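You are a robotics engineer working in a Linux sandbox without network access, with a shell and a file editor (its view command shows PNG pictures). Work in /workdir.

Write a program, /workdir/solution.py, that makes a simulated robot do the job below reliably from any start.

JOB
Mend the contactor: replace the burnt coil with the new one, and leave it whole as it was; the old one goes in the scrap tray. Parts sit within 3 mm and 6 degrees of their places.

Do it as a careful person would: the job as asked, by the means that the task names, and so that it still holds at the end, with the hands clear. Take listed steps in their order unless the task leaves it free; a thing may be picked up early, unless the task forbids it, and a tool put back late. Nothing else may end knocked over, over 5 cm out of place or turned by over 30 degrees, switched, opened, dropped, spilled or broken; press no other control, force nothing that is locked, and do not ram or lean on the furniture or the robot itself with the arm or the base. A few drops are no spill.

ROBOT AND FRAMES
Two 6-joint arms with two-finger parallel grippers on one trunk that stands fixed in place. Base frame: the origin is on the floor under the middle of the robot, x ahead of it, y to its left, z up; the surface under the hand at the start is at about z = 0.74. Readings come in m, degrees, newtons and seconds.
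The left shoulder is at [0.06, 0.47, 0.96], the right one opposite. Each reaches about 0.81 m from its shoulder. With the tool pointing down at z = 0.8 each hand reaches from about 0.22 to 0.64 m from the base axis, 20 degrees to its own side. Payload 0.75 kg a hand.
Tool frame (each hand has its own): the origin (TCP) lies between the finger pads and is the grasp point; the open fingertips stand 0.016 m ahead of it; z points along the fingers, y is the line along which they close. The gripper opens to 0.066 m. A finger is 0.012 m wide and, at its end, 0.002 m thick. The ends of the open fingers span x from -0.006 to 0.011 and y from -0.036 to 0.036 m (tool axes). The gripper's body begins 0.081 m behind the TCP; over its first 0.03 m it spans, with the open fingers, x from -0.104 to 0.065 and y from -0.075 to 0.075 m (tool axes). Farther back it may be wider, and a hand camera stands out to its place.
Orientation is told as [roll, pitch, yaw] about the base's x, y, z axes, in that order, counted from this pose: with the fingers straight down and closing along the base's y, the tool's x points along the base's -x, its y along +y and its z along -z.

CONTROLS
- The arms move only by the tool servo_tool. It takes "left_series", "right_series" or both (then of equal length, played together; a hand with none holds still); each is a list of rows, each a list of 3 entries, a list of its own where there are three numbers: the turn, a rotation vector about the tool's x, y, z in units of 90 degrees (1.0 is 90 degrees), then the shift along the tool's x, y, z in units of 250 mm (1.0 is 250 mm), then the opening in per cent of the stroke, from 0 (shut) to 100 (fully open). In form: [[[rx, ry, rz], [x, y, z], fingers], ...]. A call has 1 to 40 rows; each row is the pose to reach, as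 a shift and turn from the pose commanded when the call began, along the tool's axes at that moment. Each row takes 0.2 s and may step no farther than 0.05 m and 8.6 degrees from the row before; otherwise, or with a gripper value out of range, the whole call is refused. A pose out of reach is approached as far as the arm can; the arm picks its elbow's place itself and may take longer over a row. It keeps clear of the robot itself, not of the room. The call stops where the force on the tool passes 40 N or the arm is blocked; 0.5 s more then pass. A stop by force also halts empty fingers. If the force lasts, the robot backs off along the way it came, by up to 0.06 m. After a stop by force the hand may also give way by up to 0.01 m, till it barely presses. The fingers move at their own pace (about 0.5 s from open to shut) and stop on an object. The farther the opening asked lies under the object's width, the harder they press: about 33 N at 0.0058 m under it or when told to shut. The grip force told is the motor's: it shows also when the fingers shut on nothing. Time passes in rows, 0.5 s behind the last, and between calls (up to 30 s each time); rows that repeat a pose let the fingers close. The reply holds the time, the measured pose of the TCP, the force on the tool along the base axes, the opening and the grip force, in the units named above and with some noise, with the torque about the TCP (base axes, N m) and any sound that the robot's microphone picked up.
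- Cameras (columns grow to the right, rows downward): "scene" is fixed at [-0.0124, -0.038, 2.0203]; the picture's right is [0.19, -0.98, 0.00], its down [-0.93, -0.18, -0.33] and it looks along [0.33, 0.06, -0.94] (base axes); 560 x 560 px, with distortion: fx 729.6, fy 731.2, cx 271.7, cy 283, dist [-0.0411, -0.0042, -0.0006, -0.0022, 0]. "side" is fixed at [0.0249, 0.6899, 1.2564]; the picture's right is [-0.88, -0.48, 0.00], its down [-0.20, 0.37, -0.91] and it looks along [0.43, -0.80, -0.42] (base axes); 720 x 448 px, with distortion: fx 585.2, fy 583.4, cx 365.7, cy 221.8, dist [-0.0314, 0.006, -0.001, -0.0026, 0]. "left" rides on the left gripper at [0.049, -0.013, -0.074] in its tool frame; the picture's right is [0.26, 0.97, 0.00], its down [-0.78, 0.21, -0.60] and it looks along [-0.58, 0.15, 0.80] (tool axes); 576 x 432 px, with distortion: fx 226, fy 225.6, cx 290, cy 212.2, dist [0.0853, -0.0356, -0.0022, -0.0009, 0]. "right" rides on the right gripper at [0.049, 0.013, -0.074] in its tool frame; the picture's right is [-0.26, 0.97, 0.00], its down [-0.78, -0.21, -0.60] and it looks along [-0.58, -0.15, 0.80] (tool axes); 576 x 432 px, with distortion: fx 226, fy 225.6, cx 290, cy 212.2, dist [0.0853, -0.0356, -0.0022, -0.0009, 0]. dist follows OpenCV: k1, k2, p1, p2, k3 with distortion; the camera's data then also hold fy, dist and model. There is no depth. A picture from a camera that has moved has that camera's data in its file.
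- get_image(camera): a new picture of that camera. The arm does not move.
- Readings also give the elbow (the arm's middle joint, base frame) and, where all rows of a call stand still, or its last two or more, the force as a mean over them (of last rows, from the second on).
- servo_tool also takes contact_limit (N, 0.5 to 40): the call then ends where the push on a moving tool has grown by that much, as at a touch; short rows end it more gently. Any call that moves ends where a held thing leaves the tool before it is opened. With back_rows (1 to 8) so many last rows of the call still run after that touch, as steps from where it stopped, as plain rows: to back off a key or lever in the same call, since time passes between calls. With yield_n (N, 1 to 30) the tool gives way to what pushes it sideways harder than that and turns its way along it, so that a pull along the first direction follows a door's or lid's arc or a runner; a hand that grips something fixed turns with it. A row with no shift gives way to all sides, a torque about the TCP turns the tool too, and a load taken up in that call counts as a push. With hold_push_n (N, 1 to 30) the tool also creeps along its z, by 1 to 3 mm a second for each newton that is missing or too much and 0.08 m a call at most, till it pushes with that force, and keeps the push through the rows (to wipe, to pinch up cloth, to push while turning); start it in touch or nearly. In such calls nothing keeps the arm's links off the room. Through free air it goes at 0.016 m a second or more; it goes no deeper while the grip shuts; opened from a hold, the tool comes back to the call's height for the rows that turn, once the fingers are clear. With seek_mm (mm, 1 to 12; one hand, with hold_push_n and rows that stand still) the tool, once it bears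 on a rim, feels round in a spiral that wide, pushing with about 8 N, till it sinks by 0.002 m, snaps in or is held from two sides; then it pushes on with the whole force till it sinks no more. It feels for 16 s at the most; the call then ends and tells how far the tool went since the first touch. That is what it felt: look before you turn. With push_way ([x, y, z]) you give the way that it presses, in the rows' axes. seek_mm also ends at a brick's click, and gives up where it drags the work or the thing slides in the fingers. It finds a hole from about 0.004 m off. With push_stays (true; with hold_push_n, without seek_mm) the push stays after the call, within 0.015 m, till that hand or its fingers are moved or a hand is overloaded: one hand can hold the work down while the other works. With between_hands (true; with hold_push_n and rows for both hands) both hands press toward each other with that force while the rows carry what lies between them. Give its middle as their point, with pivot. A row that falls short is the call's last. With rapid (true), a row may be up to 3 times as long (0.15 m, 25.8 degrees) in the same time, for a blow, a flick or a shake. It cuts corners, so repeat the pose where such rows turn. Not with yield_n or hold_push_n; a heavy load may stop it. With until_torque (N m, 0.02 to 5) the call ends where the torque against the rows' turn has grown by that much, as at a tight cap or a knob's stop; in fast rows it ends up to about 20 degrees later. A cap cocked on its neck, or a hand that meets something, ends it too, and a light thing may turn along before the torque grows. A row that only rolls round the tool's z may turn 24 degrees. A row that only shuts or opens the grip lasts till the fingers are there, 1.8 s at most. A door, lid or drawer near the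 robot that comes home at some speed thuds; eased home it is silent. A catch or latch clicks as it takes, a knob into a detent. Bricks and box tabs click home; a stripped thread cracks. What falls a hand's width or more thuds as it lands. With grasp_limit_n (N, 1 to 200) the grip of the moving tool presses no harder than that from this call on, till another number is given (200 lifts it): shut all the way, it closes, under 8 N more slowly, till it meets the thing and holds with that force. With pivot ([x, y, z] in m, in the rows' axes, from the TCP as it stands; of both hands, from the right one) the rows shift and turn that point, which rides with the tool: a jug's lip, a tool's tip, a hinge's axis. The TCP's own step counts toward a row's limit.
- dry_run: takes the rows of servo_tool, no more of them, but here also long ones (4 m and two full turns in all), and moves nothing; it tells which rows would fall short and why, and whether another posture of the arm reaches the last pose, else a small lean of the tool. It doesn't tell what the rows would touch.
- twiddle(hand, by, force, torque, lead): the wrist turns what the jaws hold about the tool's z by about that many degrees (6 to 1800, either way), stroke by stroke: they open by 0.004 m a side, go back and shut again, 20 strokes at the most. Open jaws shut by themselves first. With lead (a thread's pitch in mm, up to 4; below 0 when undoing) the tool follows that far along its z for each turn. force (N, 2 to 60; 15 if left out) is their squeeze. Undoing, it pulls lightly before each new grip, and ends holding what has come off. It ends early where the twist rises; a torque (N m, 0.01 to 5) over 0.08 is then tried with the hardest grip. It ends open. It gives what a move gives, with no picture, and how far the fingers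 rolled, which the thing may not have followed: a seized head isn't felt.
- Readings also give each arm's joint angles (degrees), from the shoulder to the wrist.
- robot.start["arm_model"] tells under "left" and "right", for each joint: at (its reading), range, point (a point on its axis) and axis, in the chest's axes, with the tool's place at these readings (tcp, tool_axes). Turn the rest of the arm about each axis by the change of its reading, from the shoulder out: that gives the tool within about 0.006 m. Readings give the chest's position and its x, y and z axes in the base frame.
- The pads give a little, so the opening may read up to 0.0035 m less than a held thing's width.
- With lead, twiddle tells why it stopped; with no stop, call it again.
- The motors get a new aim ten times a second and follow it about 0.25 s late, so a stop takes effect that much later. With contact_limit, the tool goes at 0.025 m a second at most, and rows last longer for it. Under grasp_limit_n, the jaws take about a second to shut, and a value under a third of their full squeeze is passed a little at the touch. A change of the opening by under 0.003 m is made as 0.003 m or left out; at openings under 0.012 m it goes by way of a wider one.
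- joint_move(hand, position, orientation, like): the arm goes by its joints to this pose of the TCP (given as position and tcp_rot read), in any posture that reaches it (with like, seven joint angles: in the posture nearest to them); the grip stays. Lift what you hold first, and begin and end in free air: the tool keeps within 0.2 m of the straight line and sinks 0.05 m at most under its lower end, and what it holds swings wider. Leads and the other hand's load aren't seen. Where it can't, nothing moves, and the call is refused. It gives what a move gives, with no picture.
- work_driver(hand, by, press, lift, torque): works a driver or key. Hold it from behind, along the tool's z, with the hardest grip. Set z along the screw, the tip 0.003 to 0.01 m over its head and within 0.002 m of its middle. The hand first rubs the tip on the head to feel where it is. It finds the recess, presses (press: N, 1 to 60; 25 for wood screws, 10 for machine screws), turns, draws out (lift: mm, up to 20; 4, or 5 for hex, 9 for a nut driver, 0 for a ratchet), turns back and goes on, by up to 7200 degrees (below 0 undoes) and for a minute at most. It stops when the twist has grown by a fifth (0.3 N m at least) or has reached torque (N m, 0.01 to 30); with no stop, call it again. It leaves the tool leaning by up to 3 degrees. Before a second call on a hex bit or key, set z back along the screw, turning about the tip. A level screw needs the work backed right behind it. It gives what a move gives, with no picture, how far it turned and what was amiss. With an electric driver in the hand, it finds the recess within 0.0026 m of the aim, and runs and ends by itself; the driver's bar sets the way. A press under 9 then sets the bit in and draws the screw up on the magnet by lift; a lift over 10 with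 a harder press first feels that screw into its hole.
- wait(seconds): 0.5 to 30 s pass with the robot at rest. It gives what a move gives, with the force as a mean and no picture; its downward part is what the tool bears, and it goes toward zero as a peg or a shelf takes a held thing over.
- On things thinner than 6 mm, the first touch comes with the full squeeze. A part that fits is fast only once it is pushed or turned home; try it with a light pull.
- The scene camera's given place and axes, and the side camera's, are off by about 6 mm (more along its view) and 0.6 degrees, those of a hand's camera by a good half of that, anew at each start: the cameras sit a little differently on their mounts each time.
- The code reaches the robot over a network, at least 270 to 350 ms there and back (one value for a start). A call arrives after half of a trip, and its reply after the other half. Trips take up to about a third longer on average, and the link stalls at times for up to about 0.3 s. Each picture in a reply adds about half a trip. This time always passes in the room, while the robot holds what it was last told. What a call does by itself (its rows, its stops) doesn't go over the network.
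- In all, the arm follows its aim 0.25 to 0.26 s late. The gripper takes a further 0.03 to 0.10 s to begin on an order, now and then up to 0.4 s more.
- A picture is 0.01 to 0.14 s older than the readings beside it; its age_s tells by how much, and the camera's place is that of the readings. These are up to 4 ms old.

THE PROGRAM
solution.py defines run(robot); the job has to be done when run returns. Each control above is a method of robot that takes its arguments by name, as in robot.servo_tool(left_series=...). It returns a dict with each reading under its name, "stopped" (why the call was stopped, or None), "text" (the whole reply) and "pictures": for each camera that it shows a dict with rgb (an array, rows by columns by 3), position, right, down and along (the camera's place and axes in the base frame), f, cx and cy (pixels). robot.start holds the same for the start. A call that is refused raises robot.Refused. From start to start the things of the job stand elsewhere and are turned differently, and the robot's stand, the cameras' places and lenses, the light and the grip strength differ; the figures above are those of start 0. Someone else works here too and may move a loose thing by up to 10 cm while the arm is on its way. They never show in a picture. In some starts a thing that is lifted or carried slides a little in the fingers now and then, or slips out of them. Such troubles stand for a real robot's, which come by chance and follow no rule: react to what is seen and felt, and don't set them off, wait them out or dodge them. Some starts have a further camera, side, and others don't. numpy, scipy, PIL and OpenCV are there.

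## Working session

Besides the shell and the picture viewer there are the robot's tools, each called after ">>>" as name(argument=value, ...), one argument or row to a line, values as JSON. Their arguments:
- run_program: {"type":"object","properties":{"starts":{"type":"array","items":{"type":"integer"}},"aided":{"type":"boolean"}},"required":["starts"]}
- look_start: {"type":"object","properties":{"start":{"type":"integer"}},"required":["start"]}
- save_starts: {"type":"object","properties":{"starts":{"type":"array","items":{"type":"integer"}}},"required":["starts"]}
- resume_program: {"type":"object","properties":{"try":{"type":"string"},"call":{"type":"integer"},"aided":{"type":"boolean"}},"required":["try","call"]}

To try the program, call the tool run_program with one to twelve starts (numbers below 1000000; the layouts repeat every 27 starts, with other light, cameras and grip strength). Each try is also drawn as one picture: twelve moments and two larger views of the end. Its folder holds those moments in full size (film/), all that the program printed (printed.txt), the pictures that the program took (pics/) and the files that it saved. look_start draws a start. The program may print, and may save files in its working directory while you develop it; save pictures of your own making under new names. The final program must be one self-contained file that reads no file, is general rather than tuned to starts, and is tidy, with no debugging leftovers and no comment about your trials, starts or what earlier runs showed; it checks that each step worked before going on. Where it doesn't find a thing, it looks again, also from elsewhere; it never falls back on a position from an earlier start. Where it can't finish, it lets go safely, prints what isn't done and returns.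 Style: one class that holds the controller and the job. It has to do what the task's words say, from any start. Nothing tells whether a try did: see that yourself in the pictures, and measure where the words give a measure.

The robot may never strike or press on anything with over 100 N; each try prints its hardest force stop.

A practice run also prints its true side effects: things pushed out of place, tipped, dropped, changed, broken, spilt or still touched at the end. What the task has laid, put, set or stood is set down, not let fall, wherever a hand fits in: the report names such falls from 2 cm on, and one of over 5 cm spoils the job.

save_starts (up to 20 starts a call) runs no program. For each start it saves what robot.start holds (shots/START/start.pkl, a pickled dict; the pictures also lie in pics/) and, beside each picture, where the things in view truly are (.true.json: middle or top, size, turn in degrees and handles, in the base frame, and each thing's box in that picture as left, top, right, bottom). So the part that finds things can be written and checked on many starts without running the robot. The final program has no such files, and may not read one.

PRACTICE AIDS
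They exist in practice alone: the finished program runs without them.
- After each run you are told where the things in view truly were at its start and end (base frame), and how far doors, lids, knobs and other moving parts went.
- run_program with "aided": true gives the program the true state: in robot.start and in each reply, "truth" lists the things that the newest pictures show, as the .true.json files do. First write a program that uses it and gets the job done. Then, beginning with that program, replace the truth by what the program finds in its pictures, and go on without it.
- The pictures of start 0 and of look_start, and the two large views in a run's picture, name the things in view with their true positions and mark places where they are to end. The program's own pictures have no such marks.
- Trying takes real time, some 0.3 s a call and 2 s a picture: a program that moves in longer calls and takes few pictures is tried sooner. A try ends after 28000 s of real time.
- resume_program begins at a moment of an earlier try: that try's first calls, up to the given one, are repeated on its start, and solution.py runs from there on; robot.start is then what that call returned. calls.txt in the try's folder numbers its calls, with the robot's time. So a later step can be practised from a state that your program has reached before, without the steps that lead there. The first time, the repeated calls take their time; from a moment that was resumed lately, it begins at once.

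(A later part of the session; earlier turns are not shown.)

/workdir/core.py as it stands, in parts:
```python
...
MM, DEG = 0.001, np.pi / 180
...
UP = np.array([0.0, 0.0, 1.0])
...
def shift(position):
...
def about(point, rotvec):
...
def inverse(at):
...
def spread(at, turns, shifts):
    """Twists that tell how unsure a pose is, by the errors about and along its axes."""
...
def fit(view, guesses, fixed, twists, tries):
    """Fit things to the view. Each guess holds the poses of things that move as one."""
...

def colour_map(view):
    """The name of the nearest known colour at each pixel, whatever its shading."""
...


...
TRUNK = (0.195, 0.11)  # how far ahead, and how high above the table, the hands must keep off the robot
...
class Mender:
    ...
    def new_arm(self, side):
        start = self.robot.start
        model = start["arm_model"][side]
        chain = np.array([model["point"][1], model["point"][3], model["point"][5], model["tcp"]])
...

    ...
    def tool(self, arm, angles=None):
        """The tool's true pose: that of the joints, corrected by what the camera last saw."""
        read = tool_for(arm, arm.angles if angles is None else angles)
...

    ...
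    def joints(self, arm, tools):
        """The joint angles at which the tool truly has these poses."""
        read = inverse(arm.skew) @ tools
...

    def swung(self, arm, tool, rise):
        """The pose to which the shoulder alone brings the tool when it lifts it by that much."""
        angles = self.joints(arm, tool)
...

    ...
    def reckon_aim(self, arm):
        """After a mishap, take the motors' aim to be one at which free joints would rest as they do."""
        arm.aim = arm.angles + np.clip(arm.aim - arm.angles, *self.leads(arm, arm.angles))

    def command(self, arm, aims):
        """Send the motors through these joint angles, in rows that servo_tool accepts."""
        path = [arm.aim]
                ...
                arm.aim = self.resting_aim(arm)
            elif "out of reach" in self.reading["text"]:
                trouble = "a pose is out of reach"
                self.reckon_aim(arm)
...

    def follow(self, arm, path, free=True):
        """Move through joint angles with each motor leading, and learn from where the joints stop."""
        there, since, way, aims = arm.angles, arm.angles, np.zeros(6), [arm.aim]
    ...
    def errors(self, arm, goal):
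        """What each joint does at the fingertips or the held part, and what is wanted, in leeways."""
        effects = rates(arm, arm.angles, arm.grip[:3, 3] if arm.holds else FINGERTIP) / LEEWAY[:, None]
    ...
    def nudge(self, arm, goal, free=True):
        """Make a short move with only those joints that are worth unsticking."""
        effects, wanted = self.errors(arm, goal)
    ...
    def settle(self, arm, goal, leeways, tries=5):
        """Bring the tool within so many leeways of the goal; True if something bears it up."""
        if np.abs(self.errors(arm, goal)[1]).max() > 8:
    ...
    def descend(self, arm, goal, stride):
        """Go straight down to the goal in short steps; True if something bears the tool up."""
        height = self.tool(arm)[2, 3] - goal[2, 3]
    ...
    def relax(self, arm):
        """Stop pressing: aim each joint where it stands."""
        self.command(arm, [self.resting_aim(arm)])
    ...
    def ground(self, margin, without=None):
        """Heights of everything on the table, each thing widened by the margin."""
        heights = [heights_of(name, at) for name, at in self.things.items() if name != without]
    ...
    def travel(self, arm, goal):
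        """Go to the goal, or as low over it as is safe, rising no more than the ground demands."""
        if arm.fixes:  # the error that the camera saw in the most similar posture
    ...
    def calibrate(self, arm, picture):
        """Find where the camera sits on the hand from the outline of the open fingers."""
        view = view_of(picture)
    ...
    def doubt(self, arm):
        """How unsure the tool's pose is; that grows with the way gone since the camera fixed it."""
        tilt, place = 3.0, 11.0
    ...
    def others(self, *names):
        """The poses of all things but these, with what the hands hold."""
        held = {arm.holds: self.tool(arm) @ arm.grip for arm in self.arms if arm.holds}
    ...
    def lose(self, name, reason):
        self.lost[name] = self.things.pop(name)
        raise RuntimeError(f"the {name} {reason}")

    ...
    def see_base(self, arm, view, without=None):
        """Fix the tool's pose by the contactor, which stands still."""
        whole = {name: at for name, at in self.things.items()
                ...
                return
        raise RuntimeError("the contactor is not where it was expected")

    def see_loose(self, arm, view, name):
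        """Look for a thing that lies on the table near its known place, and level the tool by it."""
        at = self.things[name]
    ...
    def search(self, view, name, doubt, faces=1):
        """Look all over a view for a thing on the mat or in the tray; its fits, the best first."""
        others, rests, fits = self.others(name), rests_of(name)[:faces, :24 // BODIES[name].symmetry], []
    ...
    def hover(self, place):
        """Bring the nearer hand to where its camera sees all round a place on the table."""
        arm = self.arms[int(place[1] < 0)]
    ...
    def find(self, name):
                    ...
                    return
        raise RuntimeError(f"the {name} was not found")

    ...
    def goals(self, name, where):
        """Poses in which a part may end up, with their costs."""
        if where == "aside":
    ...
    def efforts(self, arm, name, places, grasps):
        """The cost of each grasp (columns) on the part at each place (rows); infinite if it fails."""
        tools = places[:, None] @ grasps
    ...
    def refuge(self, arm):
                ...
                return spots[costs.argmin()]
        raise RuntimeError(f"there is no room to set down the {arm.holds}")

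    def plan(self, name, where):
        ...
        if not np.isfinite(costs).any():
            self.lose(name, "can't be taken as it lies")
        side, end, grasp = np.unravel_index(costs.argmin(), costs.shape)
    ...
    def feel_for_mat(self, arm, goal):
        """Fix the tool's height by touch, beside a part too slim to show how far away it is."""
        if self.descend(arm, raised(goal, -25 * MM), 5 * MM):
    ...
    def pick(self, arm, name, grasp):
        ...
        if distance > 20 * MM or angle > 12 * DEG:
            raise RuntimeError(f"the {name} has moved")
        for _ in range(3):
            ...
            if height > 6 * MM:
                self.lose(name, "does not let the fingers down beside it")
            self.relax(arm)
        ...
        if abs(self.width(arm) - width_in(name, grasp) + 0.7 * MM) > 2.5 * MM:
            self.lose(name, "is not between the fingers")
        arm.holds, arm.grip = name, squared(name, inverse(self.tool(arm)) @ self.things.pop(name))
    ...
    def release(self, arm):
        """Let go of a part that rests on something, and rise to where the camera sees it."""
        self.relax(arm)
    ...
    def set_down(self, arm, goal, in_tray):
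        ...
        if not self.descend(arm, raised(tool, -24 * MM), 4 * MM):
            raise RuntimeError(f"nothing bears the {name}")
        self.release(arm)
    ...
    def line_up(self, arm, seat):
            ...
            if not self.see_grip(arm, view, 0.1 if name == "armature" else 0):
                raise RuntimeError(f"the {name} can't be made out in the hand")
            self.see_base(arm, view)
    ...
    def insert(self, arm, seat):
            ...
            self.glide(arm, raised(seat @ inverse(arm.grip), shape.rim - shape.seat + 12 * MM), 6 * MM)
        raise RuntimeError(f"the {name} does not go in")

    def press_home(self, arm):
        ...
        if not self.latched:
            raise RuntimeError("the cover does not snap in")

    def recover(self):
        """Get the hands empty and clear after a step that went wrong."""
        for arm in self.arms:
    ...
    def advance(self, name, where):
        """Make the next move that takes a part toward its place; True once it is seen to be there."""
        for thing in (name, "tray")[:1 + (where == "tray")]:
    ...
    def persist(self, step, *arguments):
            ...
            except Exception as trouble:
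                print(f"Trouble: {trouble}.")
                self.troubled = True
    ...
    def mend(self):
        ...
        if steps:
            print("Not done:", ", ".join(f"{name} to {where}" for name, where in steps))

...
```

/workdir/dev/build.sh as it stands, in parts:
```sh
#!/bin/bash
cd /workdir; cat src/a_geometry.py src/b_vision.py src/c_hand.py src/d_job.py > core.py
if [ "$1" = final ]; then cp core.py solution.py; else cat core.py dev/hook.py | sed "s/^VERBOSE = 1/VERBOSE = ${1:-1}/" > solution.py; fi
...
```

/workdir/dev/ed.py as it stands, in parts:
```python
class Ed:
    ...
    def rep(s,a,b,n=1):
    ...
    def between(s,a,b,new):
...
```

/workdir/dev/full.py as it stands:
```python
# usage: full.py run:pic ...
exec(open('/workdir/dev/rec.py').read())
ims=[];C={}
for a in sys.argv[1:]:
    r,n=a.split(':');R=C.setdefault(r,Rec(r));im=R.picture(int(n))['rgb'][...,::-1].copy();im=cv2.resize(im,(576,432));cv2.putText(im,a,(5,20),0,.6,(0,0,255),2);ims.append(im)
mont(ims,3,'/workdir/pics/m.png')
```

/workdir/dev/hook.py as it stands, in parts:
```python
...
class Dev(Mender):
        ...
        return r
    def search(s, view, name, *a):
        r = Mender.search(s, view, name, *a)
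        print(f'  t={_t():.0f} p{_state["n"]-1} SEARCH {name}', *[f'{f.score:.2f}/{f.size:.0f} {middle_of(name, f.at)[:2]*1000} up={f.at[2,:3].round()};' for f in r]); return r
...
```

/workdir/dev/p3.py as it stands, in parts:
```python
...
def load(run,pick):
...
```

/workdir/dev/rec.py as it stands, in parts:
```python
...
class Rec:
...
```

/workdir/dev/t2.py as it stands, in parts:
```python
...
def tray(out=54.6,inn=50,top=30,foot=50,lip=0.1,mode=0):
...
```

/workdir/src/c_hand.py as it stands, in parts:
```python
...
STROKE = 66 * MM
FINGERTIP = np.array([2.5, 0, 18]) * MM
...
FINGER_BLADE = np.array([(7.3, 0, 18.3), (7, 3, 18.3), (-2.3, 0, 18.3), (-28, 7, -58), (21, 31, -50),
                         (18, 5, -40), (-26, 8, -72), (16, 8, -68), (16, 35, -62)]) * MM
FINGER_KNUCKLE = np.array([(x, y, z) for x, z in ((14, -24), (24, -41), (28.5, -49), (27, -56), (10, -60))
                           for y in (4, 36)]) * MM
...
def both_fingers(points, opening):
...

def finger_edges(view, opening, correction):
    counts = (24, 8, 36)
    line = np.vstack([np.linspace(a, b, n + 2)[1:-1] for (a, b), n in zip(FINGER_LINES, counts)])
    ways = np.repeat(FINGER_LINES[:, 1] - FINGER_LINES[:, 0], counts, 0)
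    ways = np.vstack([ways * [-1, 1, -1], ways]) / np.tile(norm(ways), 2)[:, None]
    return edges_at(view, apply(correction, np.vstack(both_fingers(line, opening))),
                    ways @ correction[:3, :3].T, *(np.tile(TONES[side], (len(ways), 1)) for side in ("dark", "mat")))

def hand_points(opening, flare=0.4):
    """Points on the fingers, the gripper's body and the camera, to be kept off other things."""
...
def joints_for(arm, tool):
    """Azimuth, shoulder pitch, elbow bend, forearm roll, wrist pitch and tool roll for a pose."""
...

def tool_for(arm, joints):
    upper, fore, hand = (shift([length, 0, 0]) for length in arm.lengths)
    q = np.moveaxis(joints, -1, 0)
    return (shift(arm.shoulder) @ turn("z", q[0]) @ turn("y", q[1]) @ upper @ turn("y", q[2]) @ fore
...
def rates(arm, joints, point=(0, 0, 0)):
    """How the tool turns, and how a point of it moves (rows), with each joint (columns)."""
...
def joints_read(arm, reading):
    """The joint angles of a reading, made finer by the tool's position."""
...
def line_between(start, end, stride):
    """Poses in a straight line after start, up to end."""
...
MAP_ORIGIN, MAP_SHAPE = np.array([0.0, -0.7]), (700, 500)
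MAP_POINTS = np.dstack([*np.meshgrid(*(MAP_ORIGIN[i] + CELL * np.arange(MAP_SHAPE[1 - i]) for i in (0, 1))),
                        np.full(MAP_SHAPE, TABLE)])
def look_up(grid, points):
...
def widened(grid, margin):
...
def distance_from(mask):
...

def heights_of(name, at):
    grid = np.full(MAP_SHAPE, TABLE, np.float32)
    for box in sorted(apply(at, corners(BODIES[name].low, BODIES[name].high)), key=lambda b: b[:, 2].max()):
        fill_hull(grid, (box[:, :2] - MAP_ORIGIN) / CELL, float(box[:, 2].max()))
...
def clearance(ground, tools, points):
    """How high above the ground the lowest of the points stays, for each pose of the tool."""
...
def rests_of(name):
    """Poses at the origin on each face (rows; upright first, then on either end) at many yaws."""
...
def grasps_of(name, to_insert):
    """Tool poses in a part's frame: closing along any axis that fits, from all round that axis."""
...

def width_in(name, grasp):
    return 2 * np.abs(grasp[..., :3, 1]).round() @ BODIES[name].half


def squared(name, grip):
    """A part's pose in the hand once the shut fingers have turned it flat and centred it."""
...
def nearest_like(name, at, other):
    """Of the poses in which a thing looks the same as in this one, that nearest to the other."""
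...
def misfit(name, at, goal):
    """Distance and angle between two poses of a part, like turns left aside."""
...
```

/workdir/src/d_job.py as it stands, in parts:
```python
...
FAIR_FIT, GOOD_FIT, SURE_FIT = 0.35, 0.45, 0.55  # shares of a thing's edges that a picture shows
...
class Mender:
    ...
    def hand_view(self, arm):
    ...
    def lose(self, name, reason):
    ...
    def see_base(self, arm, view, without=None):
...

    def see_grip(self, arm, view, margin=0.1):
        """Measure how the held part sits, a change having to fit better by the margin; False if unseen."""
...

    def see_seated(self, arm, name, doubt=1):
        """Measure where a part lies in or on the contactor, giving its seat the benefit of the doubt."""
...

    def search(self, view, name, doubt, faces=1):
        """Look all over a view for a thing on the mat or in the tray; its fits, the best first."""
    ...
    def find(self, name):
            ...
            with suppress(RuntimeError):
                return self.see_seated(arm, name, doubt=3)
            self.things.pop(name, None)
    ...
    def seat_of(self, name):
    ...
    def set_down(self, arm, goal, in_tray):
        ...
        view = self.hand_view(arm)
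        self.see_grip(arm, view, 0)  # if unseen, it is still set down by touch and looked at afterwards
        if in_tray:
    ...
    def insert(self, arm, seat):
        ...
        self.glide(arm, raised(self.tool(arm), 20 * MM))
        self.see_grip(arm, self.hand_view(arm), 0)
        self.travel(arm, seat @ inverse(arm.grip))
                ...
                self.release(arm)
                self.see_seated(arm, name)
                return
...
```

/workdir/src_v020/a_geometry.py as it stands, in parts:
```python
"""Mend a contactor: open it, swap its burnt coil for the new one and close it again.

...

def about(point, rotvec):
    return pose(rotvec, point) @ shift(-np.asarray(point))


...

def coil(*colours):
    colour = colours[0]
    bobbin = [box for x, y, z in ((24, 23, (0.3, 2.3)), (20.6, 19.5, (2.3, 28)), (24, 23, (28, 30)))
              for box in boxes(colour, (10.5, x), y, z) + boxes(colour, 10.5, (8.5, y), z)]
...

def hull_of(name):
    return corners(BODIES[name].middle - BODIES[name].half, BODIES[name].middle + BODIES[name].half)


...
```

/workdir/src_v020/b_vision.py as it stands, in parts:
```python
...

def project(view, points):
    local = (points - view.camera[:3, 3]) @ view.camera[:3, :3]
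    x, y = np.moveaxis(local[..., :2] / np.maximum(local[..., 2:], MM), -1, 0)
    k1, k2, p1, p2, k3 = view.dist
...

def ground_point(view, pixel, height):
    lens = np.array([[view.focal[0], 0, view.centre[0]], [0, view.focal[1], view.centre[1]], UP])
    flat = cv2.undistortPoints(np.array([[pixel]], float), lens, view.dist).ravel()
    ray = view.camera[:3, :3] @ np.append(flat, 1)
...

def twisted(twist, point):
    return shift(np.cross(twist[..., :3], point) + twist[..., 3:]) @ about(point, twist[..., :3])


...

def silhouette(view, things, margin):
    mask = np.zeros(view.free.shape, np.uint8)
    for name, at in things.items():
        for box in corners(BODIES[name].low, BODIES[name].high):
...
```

```bash
cd /workdir; awk '/t=266 grip/,/Trouble/' runs/022_start58/log.txt | cut -c1-200; python3 dev/full.py 022_start58:{28,29,31} 022_start60:{10,11,13}
```

```text
  t=266 grip 19.5 F=[-4.7, 1.5, 5.6] skew=[ 0.59 -2.07  1.28] off=[-7.04 -6.19  2.44]
     mv t=267 glide n=3 z=42.8 e=[ 0.5 -0.7 -0.1] want=[ 0.   -3.32 -0.1   1.64  3.24 -1.97] miss=[ 0.04 -0.    0.09 -0.53 -0.34  0.67] F=[9.0, -5.0, -10.2]
   fit p29 ['armature'] s=0.00 n=162 u=0.0 d=[-0.  0. -0.] r=[ 0.  0. -0.]
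   fit p29 ['armature'] s=0.02 n=166 u=0.6 d=[-0.07  0.77 -0.32] r=[ 0.01  0.   -0.01]
   fit p29 ['armature'] s=0.00 n=141 u=0.4 d=[-0.27 -0.47 -1.  ] r=[0.08 0.   0.08]
   fit p29 ['armature'] s=0.35 n=31 u=0.3 d=[ 0.04  0.67 -1.79] r=[ 0.04 -0.04 -0.04]
  UNSEEN grip
  t=270 call 166 HEARD None STOP stopped in row 1 (left hand): the held thing left the tool; the commanded pose is now the measured one F=[0.1, -0.3, 2.2] w=0.0
     mv t=270 travel n=11 z=43.8 e=[-82.98 206.77 -50.54] want=[-17.95  21.26 -52.9    8.15  28.63 -28.65] miss=[ 17.97 -21.56  53.05  -8.18 -28.54  28.65] F=[0.1, -0.3, 2.2]
Trouble: the armature left the fingers.
```

View /workdir/pics/m.png

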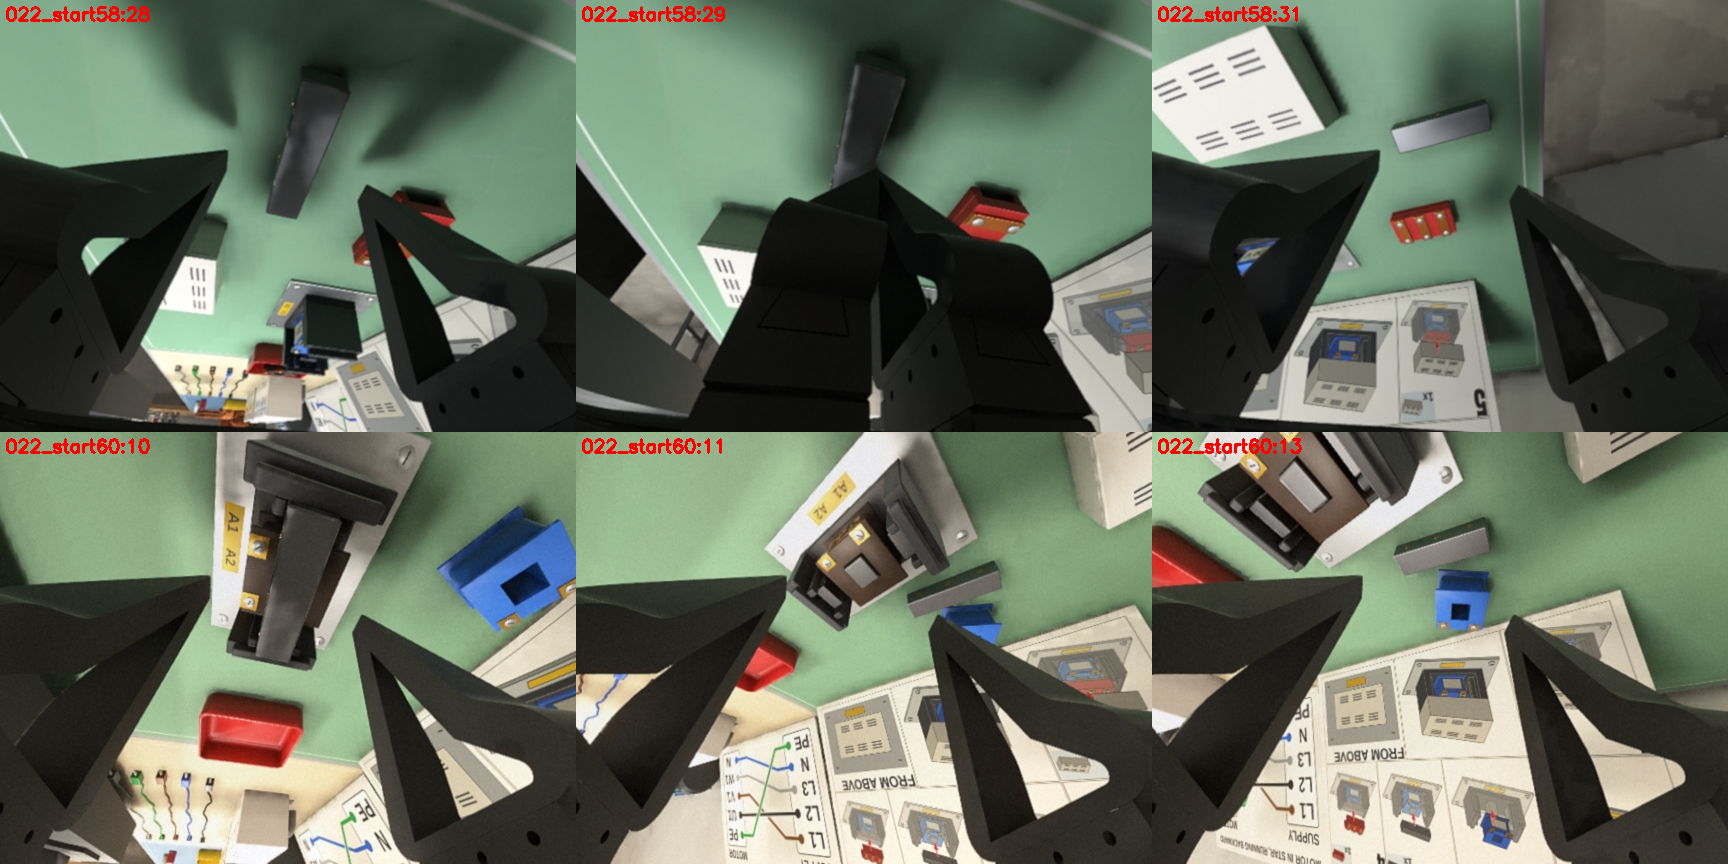

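```bash
cd /workdir; cat > /tmp/e.py <<'E'
exec(open('/workdir/dev/ed.py').read())
with Ed('src/d_job.py') as e:
    e.between('    def see_seated(', '    def search(', '''    def see_seated(self, arm, name):
        """Measure where a part lies in or on the contactor, trusting its seat if it sank home."""
        doubt, trust, least = 1, 0.35 if name == "armature" else 0.22, GOOD_FIT
        if name in self.lost:
            doubt, trust, least = 3, 0.1, SURE_FIT
        view, at, seat = self.hand_view(arm), self.things[name], self.seat_of(name)
        self.see_base(arm, view, without=name)
        guesses = ((seat, spread(seat, (0.1, 0.1, 0.6), (0.7, 0.7, 0.3)), 6),
                   (at, doubt * spread(at, (4, 3, 1.5), (1.5, 1.5, 4)), 40 * doubt ** 2))
        found = best_of([fit(view, [{name: guess}], self.others(name), twists, tries)
                         for guess, twists, tries in guesses], (0, trust), least)
        if not found:
            self.lose(name, "can't be made out in the contactor")
        self.things[name] = found.poses[name]

''')
    e.rep('self.see_seated(arm, name, doubt=3)','self.see_seated(arm, name)')
    e.between('    def see_grip(', '    def see_seated(', '''    def see_grip(self, arm, view, margin=0.0):
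        """Measure how the held part sits; a change has to fit better by the margin. False if unseen."""
        name, tool, others = arm.holds, self.tool(arm), self.others(arm.holds)
        at, pads = tool @ arm.grip, tool @ shift(10 * MM * UP)
        same, near, slid = (spread(pads, turns, shifts) for turns, shifts in (
            ((0.1, 0.1, 0.1), (0.1, 0.1, 0.1)), ((0.6, 0.8, 0.6), (1.5, 0.8, 1.5)),
            ((0.8, 6, 0.8), (5, 0.8, 5))))
        fits = [fit(view, [{name: at}], others, *search) for search in ((same, 1), (near, 12), (slid, 40))]
        found = best_of(fits, (0, margin, margin + 0.08), FAIR_FIT)
        if found:
            arm.grip = inverse(tool) @ found.poses[name]
            return True
        swings = about(pads[:3, 3], np.outer(np.arange(15, 360, 15) * DEG, tool[:3, 1])) @ at
        found = fit(view, [{name: swing} for swing in swings], others, slid, 6)
        if found and found.score > GOOD_FIT:
            arm.grip = inverse(tool) @ found.poses[name]
            raise RuntimeError(f"the {name} has swung round in the fingers")
        return False

''')
    e.rep('self.see_grip(arm, view, 0)  # if','self.see_grip(arm, view)  # if')
    e.rep('self.see_grip(arm, self.hand_view(arm), 0)','self.see_grip(arm, self.hand_view(arm))')
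with Ed('src/b_vision.py') as e:
    e.rep('''def colour_map(view):''','''def best_of(fits, handicaps, least):
    """The fit that scores highest after its handicap; None if its own score is under the least."""
    merits = [found.score - handicap if found else 0 for found, handicap in zip(fits, handicaps)]
    found = fits[np.argmax(merits)]
    return found if found and found.score > least else None


def colour_map(view):''')
E
python3 /tmp/e.py; dev/build.sh 2; awk 'length>108 {print FILENAME":"FNR": "length}' src/*.py | wc -l; awk 'length>108 {print FILENAME":"FNR": "$0}' src/*.py; python3 -m pyflakes core.py 2>&1 | head; python3 -m pycodestyle --version; python3 --version
```

```text
1320 core.py
21
src/a_geometry.py:72: COLOURS = dict(mat=(135, 175, 135), shade=(62, 90, 62), steel=(205, 200, 200), pale=(190, 182, 168), dark=(62, 60, 60),
src/a_geometry.py:149:                      + boxes("copper", 9.92, 1.8, (6.2, 9.8)) + boxes("copper", 9.92, (24.4, 28), (6.2, 9.8)),
src/a_geometry.py:156:                  ("red", "pink"), 4, crisp=lambda p: (np.abs(p[:, :2]).min(1) < 44) & (np.abs(p[:, 2] - 15) > 14)),
src/c_hand.py:27:                     ways @ correction[:3, :3].T, *(np.tile(TONES[side], (len(ways), 1)) for side in ("dark", "mat")))
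src/c_hand.py:161:     return norm(middle_of(name, at) - middle_of(name, goal)), angle_between(at, nearest_like(name, goal, at))
src/d_job.py:188:             arm.fixed_at, arm.skew, arm.offset = min(arm.fixes + [last], key=lambda fix: np.abs(fix[0] - there).sum())
src/d_job.py:195:         count = int(max(norm(goal[:3, 3] - start[:3, 3]) / 0.025, np.abs(ends[1] - ends[0]).max() / (6 * DEG)))
src/d_job.py:336:                 guesses = [dict(guess, cover=raised(guess[name], BODIES["cover"].seat)) for guess in guesses]
src/d_job.py:362:         """Look for a thing from close by: where it was, where the scene camera hints at it, then all over."""
src/d_job.py:374:             for found in self.search(self.hand_view(arm), name, self.doubt(arm), 1 if name in ("base", "tray") else 6):
src/d_job.py:376:                 if found.size > 130 and found.score > (GOOD_FIT if name == "tray" else SURE_FIT if on_mat else 0.75):
src/d_job.py:401:         rise = np.where(MAP_POINTS[..., 0] < TRUNK[0], TRUNK[1], np.minimum(rise, np.where(behind, 0.15, 0.015)))
src/d_job.py:460:             limited = (angles[:, 1] > -13) | (angles[:, 4] > 116) | (angles[:, 4] < 20) | (np.abs(angles[:, 5]) > 160)
src/d_job.py:464:                 for margin, points in ((0, hand_points(snug, flare=0)), (6, hand_points(snug)), (14, hand_points(STROKE))))
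src/d_job.py:465:             cost[able] = np.where(limited | blocked, np.inf, (lean[able] / (25 * DEG)) ** 2 + 3 * cramped + tight
src/d_job.py:466:                                   + (np.maximum(span[able] - 0.51, 0) / 0.025) ** 3 + (angles[:, 5] / 180) ** 2)
src/d_job.py:492:         # A stop is upright. A fallen part may first have to stand on end, and before that be turned as it lies.
src/d_job.py:498:             stops = np.array([np.vstack([self.efforts(arm, name, some, grasps) for some in np.array_split(spots[keep], 6)])
src/d_job.py:598:             if np.abs(miss[:, :2]).max() < (0.6 + 0.25 * look) * MM and np.ptp(miss[:, 2]) < 3 * MM and gap < 9 * MM:
src/d_job.py:601:             self.settle(arm, self.swung(arm, rim @ inverse(arm.grip), hover), 1.2 if gap < 10 * MM else 2, tries=4)
src/d_job.py:613:                 ring = apply(turn("z", np.arange(12) * np.pi / 6), np.array([[radius, 0, height - 4.5 * MM]]))
python3.13: No module named pyflakes
Python 3.13.15
python3.13: No module named pycodestyle
```

```bash
cd /workdir; cat dev/replay.py; cat dev/p1.py; python3 - <<'E'
import pickle
R=pickle.load(open('/workdir/runs/022_start49/record.pkl','rb'))
print(R['log'][5][2]['text']); print([c for c in R['log'] if c[0]=='get_image'][1][2].keys())
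E
```

```text
# replays a recorded run offline with the present code, to get state snapshots
exec(open('/workdir/dev/rec.py').read())
exec(open('/workdir/dev/hook.py').read().replace('VERBOSE = 1','VERBOSE = 0'))
r=Rec(sys.argv[1])
class Offline:
    Refused=KeyError;start=r.start;i=0;n=0
    def get_image(s,camera):
        s.i+=1;s.n+=1;return dict(pictures={camera:r.picture(s.n-1)})
    def servo_tool(s,**kw):
        s.i+=1;assert s.i<=int(sys.argv[2]);return r.log[s.i-1][2]
import io,contextlib
with contextlib.redirect_stdout(io.StringIO()): run(Offline())
d=pickle.load(open(r.dir+'/record.pkl','rb'));d['states']=_state['states'];pickle.dump(d,open(r.dir+'/record.pkl','wb'))
print({k:v[:2] for k,v in d['states'].items()})
import sys,pickle,json,glob,time
exec(open('/workdir/core.py').read())
np.set_printoptions(suppress=True,precision=2,linewidth=200)
class R: pass
for s in eval(sys.argv[1]):
    st=pickle.load(open(f'/workdir/shots/{s}/start.pkl','rb'));th={}
    for f in glob.glob(f'/workdir/shots/{s}/pics/*.true.json'):
        for t in json.load(open(f))['things']:
            if 'centre' in t: th[t['name']]=t
    r=R();r.start=st;m=Mender(r)
    P=lambda t:shift([*t['centre'][:2],TABLE])@turn('z',(t['yaw']+90)*DEG)
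    m.things={'base':P(th['arc cover']),'tray':P(th['scrap tray']),'new coil':P(th['new coil'])}
    m.things.update({p:m.seat_of(p) for p,_ in STEPS[:4]});b=m.things['base'][:3,3]
    X,Y=MAP_POINTS[...,0],MAP_POINTS[...,1]
    if 'leaflet' in th: L=inverse(P(th['leaflet']));far=apply(L,MAP_POINTS)[...,0]<-.075
    else: far=X<b[0]+.13
    m.mat=(X>b[0]-.2)&(np.abs(Y-b[1])<.3)&far
    m.backdrop=(TABLE+np.where(X<TRUNK[0],TRUNK[1],np.minimum(2*distance_from(m.mat),np.where(X>b[0],.15,.015)))).astype(np.float32)
    out=f'{s:2d}';t0=time.time()
    for name,where in STEPS:
        for k in range(3):
            try: arm,g,goal,final=m.plan(name,where);final=final==where
            except RuntimeError as e: out+=' FAIL';break
            d=lambda t:f'{np.arcsin(t[2,0])/-DEG:.0f}/{norm(t[:3,3]-arm.lengths[2]*t[:3,2]-arm.shoulder)*1000:.0f}'
            a,c=m.things[name]@g,goal@g
            out+=f' |{name[:3]} {arm.side[0]} {d(a)}>{norm(c[:3,3]-arm.lengths[2]*c[:3,2]-arm.shoulder)*1000:.0f}'+(f'{(goal[:2,3]-b[:2])*1000}'.replace('.','').replace('  ',' ') if where=='aside' or not final else '')
            m.things[name]=goal
            if final: break
    print(out,round(time.time()-t0,1))
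time: 24.5
left_position: [0.397, 0.0414, 0.8448]
left_tcp_rot: [3.2, -8.5, -91.4]
left_wrist_force: [0.1, 1.3, 5.1]
left_moment: [0.26, 0.31, 0.01]
left_grip_width: 0.0659
left_gripper_force: 0.1
left_joint angles: [50.7, 39.5, 0.0, 72.3, 3.6, 59.7, -42.1]
left_elbow: [0.2101, 0.287, 1.153]
right_position: [0.3278, -0.4712, 0.9792]
right_tcp_rot: [0.1, 0.0, -0.2]
right_wrist_force: [6.5, 0.4, -1.1]
right_moment: [-0.08, 0.06, -0.06]
right_grip_width: 0.0659
right_gripper_force: 0.0
right_joint angles: [-0.3, -14.9, 0.0, 121.6, 0.1, 73.3, -0.2]
right_elbow: [0.0411, -0.4699, 1.265]
left joints allow a turn about the tool's z of: [130.0, -210.0]
chest position: [0.0, 0.0, 0.9601]
chest axes: [[1.0, 0.0, 0.0], [0.0, 1.0, 0.0], [0.0, 0.0, 1.0]]
dict_keys(['stopped', 'text', 'taken', 'pictures'])
```

```bash
cd /workdir; cp -r src src_v022; cat > src/d_job.py <<'E'
# ---------------------------------------------------------------- the job

STEPS = (("cover", "aside"), ("carrier", "aside"), ("armature", "aside"), ("burnt coil", "tray"),
         ("new coil", "seat"), ("armature", "seat"), ("carrier", "seat"), ("cover", "seat"))
FAIR_FIT, GOOD_FIT, SURE_FIT, FINE_FIT = 0.35, 0.45, 0.55, 0.75  # shares of a thing's edges seen
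SLACK = 11 * MM  # by which the fingers open wider than a part where there is little room
TOUCH = 13  # an upward force, in newtons, that the joints' friction does not explain
TRUNK_REACH, TRUNK_HEIGHT = 0.195, 0.11  # the hands keep off the robot by so much, ahead and above
SWEEP = [np.array([x, y, TABLE]) for y in (0.1, 0.25, -0.05, 0.4, -0.2) for x in (0.33, 0.48)]
# A part at the end of the reach may be taken with the hand canted toward either finger.
CANTS = about(FINGERTIP, np.outer([0, -16, 16], [DEG, 0, 0])) @ shift(np.outer([0, -3, -3], MM * UP))
# A motor leads its joint by the friction, and by a sag that grows with the lever of the hand's
# weight (first row turning down, second row up). A joint at rest sticks, then slips by a least step.
FRICTION = np.array([0.13, 0.35, 0.39, 0.16, 0.22, 0.17]) * DEG
SAG = np.array([[0, 4.0, 0.8, 2.2, 3.6, 0], [0, 0.95, 0.8, 2.2, 3.6, 0]]) * DEG
SLIP = np.array([0.14, 0.2, 0.45, 0.2, 0.28, 0.25]) * DEG
JOINT_SETS = np.array(list(np.ndindex((2,) * 6)))[1:]
# Errors of the tool that count alike: about x, y, z and along x, y, z.
LEEWAY = np.array([0.9 * DEG, 0.9 * DEG, 0.6 * DEG, 0.5 * MM, 0.5 * MM, 1.8 * MM])


class Mender:
    """Drives both arms through the job. A step that goes wrong raises an error and is redone."""

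    def __init__(self, robot):
        self.robot, self.reading = robot, robot.start
        self.arms = [self.new_arm(side) for side in ("left", "right")]
        self.things = {}  # the poses of the things that are not in a hand
        self.lost = {}  # where things were that went astray and have not been picked up since
        self.latched, self.troubled = True, False
        self.mat = np.ones(MAP_SHAPE, bool)
        self.backdrop = np.full(MAP_SHAPE, TABLE + 0.1, np.float32)

    def new_arm(self, side):
        """An arm's measures and state.

        aim holds the motors' angles and trim what has been learnt about their leads. skew and
        offset correct the tool's pose as read; fixes keeps those seen in other postures. mount is
        the camera's pose, and grip that of the held part, in the tool's axes.
        """
        start = self.robot.start
        model = start["arm_model"][side]
        chain = np.array([model["point"][1], model["point"][3], model["point"][5], model["tcp"]])
        arm = SimpleNamespace(
            side=side, lengths=norm(np.diff(chain, axis=0)),
            shoulder=start["chest position"] + chain[0] @ np.array(start["chest axes"]),
            trim=np.zeros((2, 6)), parked=False, skew=np.eye(4), offset=np.zeros(3), fixed_at=None,
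            fixes=[], mount=None, mount_score=-1.0, opening=STROKE, holds=None, grip=None)
        arm.angles = joints_read(arm, start)
        arm.aim = self.resting_aim(arm)
        return arm

    # ------------------------------------------------------------ moving

    def width(self, arm):
        return self.reading[arm.side + "_grip_width"]

    def push(self, arm):
        """The upward force on the tool."""
        return self.reading[arm.side + "_wrist_force"][2]

    def tool(self, arm, angles=None):
        """The tool's true pose: that of the joints, corrected by what the camera last saw."""
        read = tool_for(arm, arm.angles if angles is None else angles)
        true = arm.skew @ read
        true[..., :3, 3] = read[..., :3, 3] + arm.offset
        return true

    def held(self, arm):
        """The pose of the held part."""
        return self.tool(arm) @ arm.grip

    def joints(self, arm, tools):
        """The joint angles at which the tool truly has these poses."""
        read = inverse(arm.skew) @ tools
        read[..., :3, 3] = tools[..., :3, 3] - arm.offset
        return joints_for(arm, read)

    def swung(self, arm, tool, rise):
        """The pose to which the shoulder alone brings the tool when it lifts it by that much."""
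        angles = self.joints(arm, tool)
        return self.tool(arm, angles + np.eye(6)[1] * rise / rates(arm, angles)[5, 1])

    def leads(self, arm, angles):
        """By how much each motor has to lead its joint to turn it down (first row) or up."""
        return np.outer([-1, 1], FRICTION) + SAG * rates(arm, angles)[5] + arm.trim

    def resting_aim(self, arm):
        return arm.angles + self.leads(arm, arm.angles).mean(0)

    def reckon_aim(self, arm):
        """After a mishap, take the motors' aim to be one at which free joints would rest as they do."""
        arm.aim = arm.angles + np.clip(arm.aim - arm.angles, *self.leads(arm, arm.angles))

    def command(self, arm, aims):
        """Send the motors through these joint angles, in rows that servo_tool accepts."""
        path = [arm.aim]
        for aim in aims:
            a, b = tool_for(arm, np.array([path[-1], aim]))
            rows = int(max(norm(b[:3, 3] - a[:3, 3]) / 0.04, angle_between(a, b) / (7 * DEG))) + 1
            path += list(np.linspace(path[-1], aim, rows + 1)[1:])
        for first in range(1, len(path), 40):
            aims = np.array(path[first:first + 40])
            rows = [[(rotvec_of(step) / (np.pi / 2)).tolist(), (step[:3, 3] / 0.25).tolist(),
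                     float(100 * arm.opening / STROKE)]
                    for step in inverse(tool_for(arm, arm.aim)) @ tool_for(arm, aims)]
            self.reading = self.robot.servo_tool(**{arm.side + "_series": rows})
            arm.angles, arm.aim, arm.parked = joints_read(arm, self.reading), aims[-1], False
            self.check_move(arm)

    def check_move(self, arm):
        """Listen for the cover's latch, and raise an error if the move stopped or lost its load."""
        self.latched |= "snap" in self.reading.get("heard", "")
        trouble = self.reading["stopped"]
        if trouble:
            arm.trim[:] = 0
            arm.aim = self.resting_aim(arm)
        elif "out of reach" in self.reading["text"]:
            trouble = "a pose is out of reach"
            self.reckon_aim(arm)
        if arm.holds and self.width(arm) < width_in(arm.holds, inverse(arm.grip)) - 8 * MM:
            name, arm.holds = arm.holds, None
            self.things[name] = self.held(arm)
            self.lose(name, "left the fingers")
        if trouble:
            raise RuntimeError(trouble)

    def follow(self, arm, path, free=True):
        """Move through joint angles with each motor leading, and learn from where the joints stop."""
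        there, since, way, aims = arm.angles, arm.angles, np.zeros(6), [arm.aim]
        for angles in path:
            turning = np.sign(angles - there) * (np.abs(angles - there) > SLIP / 3)
            since = np.where(turning * (turning != way), there, since)
            way, there = np.where(turning, turning, way), np.where(turning, angles, there)
            down, up = self.leads(arm, angles)
            aims.append(np.where(turning, angles + np.where(turning > 0, up, down), aims[-1]))
        self.command(arm, aims[1:])
        asked, short = np.abs(there - since), there - arm.angles
        telling = (asked > 0.9 * SLIP) & (free | (short * way < 0.4 * asked))
        sides = np.array([way < 0, way > 0]) | (asked > 5 * DEG)
        arm.trim += 0.45 * np.clip(short, -DEG, DEG) * telling * sides
        drift = arm.trim.mean(0) - np.clip(arm.trim.mean(0), -0.6 * DEG, 0.6 * DEG)
        arm.aim, arm.trim = arm.aim - drift, np.clip(arm.trim - drift, -1.2 * DEG, 1.2 * DEG)

    def glide(self, arm, goal, stride=10 * MM, free=True):
        """Move the tool in a straight line; free tells that nothing should be in its way."""
        self.follow(arm, self.joints(arm, line_between(self.tool(arm), goal, stride)), free)

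    def errors(self, arm, goal):
        """What each joint does at the fingertips or the held part, and what is wanted, in leeways."""
        point = arm.grip[:3, 3] if arm.holds else FINGERTIP
        effects = rates(arm, arm.angles, point) / LEEWAY[:, None]
        return effects, effects @ (self.joints(arm, goal) - arm.angles)

    def nudge(self, arm, goal, free=True):
        """Make a short move with only those joints that are worth unsticking."""
        effects, wanted = self.errors(arm, goal)
        steps = np.linalg.pinv(effects * JOINT_SETS[:, None]) @ wanted
        steps = JOINT_SETS * np.sign(steps) * np.maximum(np.abs(steps), SLIP)
        reversing = steps * (arm.aim - self.resting_aim(arm)) < 0
        scatter = JOINT_SETS * SLIP * norm(effects.T) * np.where(reversing, 0.7, 0.5)
        best = np.argmin(np.hypot(norm(steps @ effects.T - wanted), norm(scatter)))
        self.follow(arm, [arm.angles + steps[best]], free)

    def settle(self, arm, goal, leeways, tries=5):
        """Bring the tool within so many leeways of the goal; True if something bears it up."""
        if np.abs(self.errors(arm, goal)[1]).max() > 8:
            self.glide(arm, goal)
        for _ in range(tries):
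            if self.push(arm) < TOUCH and np.abs(self.errors(arm, goal)[1]).max() > leeways:
                self.nudge(arm, goal)
        return self.push(arm) > TOUCH

    def descend(self, arm, goal, stride):
        """Go straight down to the goal in short steps; True if something bears the tool up."""
        height = self.tool(arm)[2, 3] - goal[2, 3]
        for level in np.linspace(height, 0, int(max(height, 0) / stride) + 2)[1:]:
            self.nudge(arm, raised(goal, level), free=False)
            before, height = height, self.tool(arm)[2, 3] - goal[2, 3]
            push, stalled = self.push(arm), before - height < 0.4 * stride
            if push > TOUCH or stalled and height - level > (4 if push > 10.5 else 6) * MM:
                return True
        return False

    def relax(self, arm):
        """Stop pressing: aim each joint where it stands."""
        self.command(arm, [self.resting_aim(arm)])

    def set_fingers(self, arm, opening):
        arm.opening = min(opening, STROKE)
        self.command(arm, [arm.aim] * 2)

    def ground(self, margin, without=None):
        """Heights of everything on the table, each thing widened by the margin."""
        heights = [heights_of(name, at) for name, at in self.things.items() if name != without]
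        return np.maximum(self.backdrop, widened(np.max(heights + [0 * self.backdrop], 0), margin))

    def recall_fix(self, arm, goal):
        """Correct the tool's pose as the camera did in the posture most like the goal's."""
        if arm.fixes:
            there, fixes = self.joints(arm, goal), arm.fixes + [(arm.fixed_at, arm.skew, arm.offset)]
            arm.fixed_at, arm.skew, arm.offset = min(fixes, key=lambda fix: np.abs(fix[0] - there).sum())

    def travel(self, arm, goal):
        """Go to the goal, or as low over it as is safe, rising no more than the ground demands."""
        self.recall_fix(arm, goal)
        start, points = self.tool(arm), hand_points(self.width(arm))
        margin = 18 * MM if arm.fixed_at is not None else 35 * MM
        if arm.holds:
            points, margin = np.vstack([points, apply(arm.grip, BODIES[arm.holds].points[::3])]), 14 * MM
        first, last = self.joints(arm, np.array([start, goal]))
        count = int(max(norm((goal - start)[:3, 3]) / 0.025, np.abs(last - first).max() / (6 * DEG)))
        part = np.linspace(0, 1, count + 2)[:, None]
        tools = self.tool(arm, first + part * (last - first))
        lift = margin - clearance(self.ground(14 * MM), tools, points)
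        apart = 0.025 * np.maximum(np.abs(part - part.T) * (count + 1) - 1.5, 0)
        heights = (tools[:, 2, 3] + lift - 0.7 * apart).max(1)  # ramps lead up to each obstacle
        tools = raised(tools, np.maximum(heights - tools[:, 2, 3], 0))
        self.follow(arm, self.joints(arm, np.concatenate([
            line_between(start, tools[0], 12 * MM), tools[1:],
            line_between(tools[-1], raised(goal, max(lift[-1], 0)), 15 * MM)])))

    def park(self, arm):
        if not arm.parked:
            self.travel(arm, shift([*arm.shoulder[:2] + [0.27, 0], TABLE + 0.24]) @ turn("y", np.pi))
            arm.parked = True

    def make_way(self, arm):
        """Park the other arm."""
        self.park(self.arms[arm is self.arms[0]])

    # ------------------------------------------------------------ looking

    def picture(self, camera):
        return self.robot.get_image(camera=camera)["pictures"][camera]

    def calibrate(self, arm, picture):
        """Find where the camera sits on the hand from the outline of the open fingers."""
        view = view_of(picture)
        view.camera = inverse(tool_for(arm, arm.angles)) @ view.camera
        found = best_match(view, [lambda change: finger_edges(view, self.width(arm), change)],
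                           spread(view.camera, (0.3, 0.3, 0.3), (2, 2, 4.5)), 24)
        if found and found.score > arm.mount_score:
            arm.mount, arm.mount_score = inverse(found.correction) @ view.camera, found.score

    def hand_view(self, arm):
        """A new view from the hand's camera, with the fingers masked out."""
        picture = self.picture(arm.side)
        if arm.mount_score < 0.95 and self.width(arm) > 60 * MM:
            self.calibrate(arm, picture)
        tool = self.tool(arm)
        view = view_of(picture, tool @ arm.mount)
        for shape in (FINGER_BLADE, FINGER_KNUCKLE):
            for finger in both_fingers(shape, self.width(arm)):
                fill_hull(view.free, project(view, apply(tool, finger)), 0)
        view.free = cv2.erode(view.free, np.ones((7, 7), np.uint8))
        return view

    def scene_view(self):
        self.withdraw()
        return view_of(self.picture("scene"))

    def doubt(self, arm):
        """How unsure the tool's pose is; that grows with the way gone since the camera fixed it."""
        tilt, place = 3.0, 11.0
        if arm.fixed_at is not None:
            gone = np.abs(arm.angles - arm.fixed_at).sum() / DEG
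            tilt, place = min(0.5 + 0.025 * gone, 2.5), min(1.2 + 0.07 * gone, 7.0)
        return spread(shift(self.tool(arm)[:3, 3]), [tilt] * 3, [place, place, min(place, 6)])

    def others(self, *names):
        """The poses of all things but these, with what the hands hold."""
        held = {arm.holds: self.held(arm) for arm in self.arms if arm.holds}
        return {name: at for name, at in {**self.things, **held}.items() if name not in names}

    def lose(self, name, reason):
        """Give up a thing's pose, so that it will be looked for again."""
        self.lost[name] = self.things.pop(name)
        raise RuntimeError(f"the {name} {reason}")

    def refix(self, arm, view, correction):
        """Correct the tool's pose, and with it the view's."""
        true, read = correction @ self.tool(arm), tool_for(arm, arm.angles)
        arm.skew, arm.offset = pose(rotvec_of(true @ inverse(read))), true[:3, 3] - read[:3, 3]
        arm.fixed_at, view.camera = arm.angles, correction @ view.camera
        if not arm.holds:
            arm.fixes.append((arm.angles, arm.skew, arm.offset))

    def see_base(self, arm, view, without=None):
        """Fix the tool's pose by the contactor, which stands still."""
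        whole = {name: at for name, at in self.things.items()
                 if name == "base" or name != without and self.is_seated(name)}
        for scale, tries in ((1, 24), (2, 60)):
            found = fit(view, [whole], self.others(*whole), self.doubt(arm) * scale, tries)
            if found and found.score > GOOD_FIT:
                self.refix(arm, view, inverse(found.correction))
                return
        raise RuntimeError("the contactor is not where it was expected")

    def see_loose(self, arm, view, name):
        """Look for a thing that lies on the table near its known place, and level the tool by it."""
        at, doubt = self.things[name], self.doubt(arm)
        if name == "armature":  # too slim to tell the tool's tilt or height
            doubt = doubt * np.array([0.05, 0.05, 1, 1.3, 1.3, 0.5])[:, None]
        twists = np.vstack([doubt, spread(shift(middle_of(name, at)), (0.1, 0.1, 4), (4, 4, 0.1))])
        guesses = at @ turn("z", np.arange(4 if name == "new coil" else 1) * np.pi / 2)  # much alike
        found = fit(view, [{name: guess} for guess in guesses], self.others(name), twists, 30)
        if not found or found.score < GOOD_FIT:
            self.lose(name, "is not where it was expected")
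        seen, up = found.poses[name], UP @ guesses[found.index][:3, :3]
        levelling = about(self.tool(arm)[:3, 3], np.cross(seen[:3, :3] @ up, UP))
        gap = middle_of(name, at) - middle_of(name, levelling @ seen)
        correction = shift(gap if arm.fixed_at is None and norm(gap) < 35 * MM else gap * UP) @ levelling
        self.refix(arm, view, correction)
        self.things[name] = correction @ seen

    def see_grip(self, arm, view, margin=0.0):
        """Measure how the held part sits; a change has to fit better by the margin. False if unseen."""
        name, tool, others = arm.holds, self.tool(arm), self.others(arm.holds)
        at, pads = self.held(arm), tool @ shift(10 * MM * UP)
        same, near = spread(pads, [0.1] * 3, [0.1] * 3), spread(pads, (0.6, 0.8, 0.6), (1.5, 0.8, 1.5))
        slid = spread(pads, (0.8, 6, 0.8), (5, 0.8, 5))
        fits = [fit(view, [{name: at}], others, twists, tries)
                for twists, tries in ((same, 1), (near, 12), (slid, 40))]
        found = best_of(fits, (0, margin, margin + 0.08), FAIR_FIT)
        if found:
            arm.grip = inverse(tool) @ found.poses[name]
            return True
        swings = about(pads[:3, 3], np.outer(np.arange(15, 360, 15) * DEG, tool[:3, 1])) @ at
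        found = fit(view, [{name: swing} for swing in swings], others, slid, 6)
        if found and found.score > GOOD_FIT:
            arm.grip = inverse(tool) @ found.poses[name]
            raise RuntimeError(f"the {name} has swung round in the fingers")
        return False

    def see_seated(self, arm, name):
        """Measure where a part lies in or on the contactor, trusting its seat if it sank home."""
        doubt, trust, least = 1, 0.35 if name == "armature" else 0.22, GOOD_FIT
        if name in self.lost:
            doubt, trust, least = 3, 0.1, SURE_FIT
        view, at, seat = self.hand_view(arm), self.things[name], self.seat_of(name)
        self.see_base(arm, view, without=name)
        guesses = ((seat, spread(seat, (0.1, 0.1, 0.6), (0.7, 0.7, 0.3)), 6),
                   (at, doubt * spread(at, (4, 3, 1.5), (1.5, 1.5, 4)), 40 * doubt ** 2))
        found = best_of([fit(view, [{name: guess}], self.others(name), twists, tries)
                         for guess, twists, tries in guesses], (0, trust), least)
        if not found:
            self.lose(name, "can't be made out in the contactor")
        self.things[name] = found.poses[name]

    def see(self, arm, name):
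        view = self.hand_view(arm)
        if self.is_seated(name):
            self.see_base(arm, view)
        else:
            self.see_loose(arm, view, name)

    def search(self, view, name, doubt=np.zeros((0, 6)), faces=1):
        """Look all over a view for a thing on the mat or in the tray; its fits, the best first."""
        others, rests, fits = self.others(name), rests_of(name)[:faces, :24 // BODIES[name].symmetry], []
        places = sightings(view, name, others, 3)
        if faces > 1 and "tray" in others:
            places.append(others["tray"][:3, 3] + TRAY_FLOOR * UP)
        for place in places:
            guesses = [{name: at} for at in shift(place) @ rests.reshape(-1, 4, 4)]
            if name == "base":
                for guess in guesses:
                    guess["cover"] = raised(guess[name], BODIES["cover"].seat)
            twists = np.vstack([doubt, spread(shift(place), (0.1, 0.1, 5), (9, 9, 0.5))])
            found = fit(view, guesses, others, twists, 1)
            if found:
                guess = guesses[found.index][name]
                slid = (middle_of(name, found.poses[name]) - middle_of(name, guess)) * (1 - UP)
                found.at = shift(slid) @ about(place, rotvec_of(found.correction) * UP) @ guess
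                fits.append(found)
        return sorted(fits, key=lambda found: -found.evidence)

    def hover(self, place):
        """Bring the nearer hand to where its camera sees all round a place on the table."""
        arm = self.arms[int(place[1] < 0)]
        way = place[:2] - arm.shoulder[:2]
        lean = np.arctan2(max(norm(way) - 0.45, 0), 0.32)
        self.make_way(arm)
        self.travel(arm, shift([*place[:2], TABLE]) @ turn("z", np.arctan2(way[1], way[0]))
                    @ turn("y", np.pi - lean) @ shift((arm.lengths[2] - 0.32 / np.cos(lean)) * UP))
        return arm

    def find(self, name):
        """Look for a thing from close by: where it was, where the scene camera hints, then all over."""
        last = self.lost.get(name)
        if last is not None and name != "tray" and self.is_over_base(name, last, 30 * MM):
            arm = self.hover(self.things["base"][:3, 3])
            self.things[name] = raised(last, -clearance(self.ground(0), last, BODIES[name].points))
            with suppress(RuntimeError):
                return self.see_seated(arm, name)
            self.things.pop(name, None)
        hints = [found.at for found in self.search(self.scene_view(), name)]
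        hints[1:1] = [] if last is None else [last]
        faces = 1 if name in ("base", "tray") else 6
        for place in [middle_of(name, at) for at in hints] + SWEEP:
            arm = self.hover(place)
            for found in self.search(self.hand_view(arm), name, self.doubt(arm), faces):
                on_mat = look_up(self.mat, apply(found.at, hull_of(name))).all()
                least = GOOD_FIT if name == "tray" else SURE_FIT if on_mat else FINE_FIT
                if found.score > least and found.size > 130:
                    self.things[name] = nearest_like(name, found.at, found.at if last is None else last)
                    return None
        raise RuntimeError(f"the {name} was not found")

    def map_table(self, view):
        """Map the free mat round the contactor, and allow for what may rise beyond it."""
        on_mat = np.isin(colour_map(view), ("mat", "shade")) | silhouette(view, self.things, 4)
        mat = sample(on_mat.astype(np.uint8), project(view, MAP_POINTS))
        mat = cv2.morphologyEx(mat, cv2.MORPH_CLOSE, np.ones((7, 7), np.uint8))
        regions, base, ahead = cv2.connectedComponents(mat)[1], self.things["base"], MAP_POINTS[..., 0]
        self.mat = regions == look_up(regions, base[:3, 3])
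        rise = np.minimum(2 * distance_from(self.mat), np.where(ahead > base[0, 3], 0.15, 0.015))
        self.backdrop = (TABLE + np.where(ahead < TRUNK_REACH, TRUNK_HEIGHT, rise)).astype(np.float32)

    def survey(self):
        """Calibrate the hands' cameras, find the things and map the table."""
        for arm in self.arms:
            self.calibrate(arm, self.robot.start["pictures"][arm.side])
        view = self.scene_view()
        for name in ("base", "tray", "new coil"):
            fits = self.search(view, name)
            if fits and fits[0].score > GOOD_FIT:
                self.things[name] = fits[0].at
            else:
                self.find(name)
            if name == "base":
                self.things.update({part: self.seat_of(part) for part, _ in STEPS[:4]})
        self.map_table(view)
        return True

    # ------------------------------------------------------------ planning

    def seat_of(self, name):
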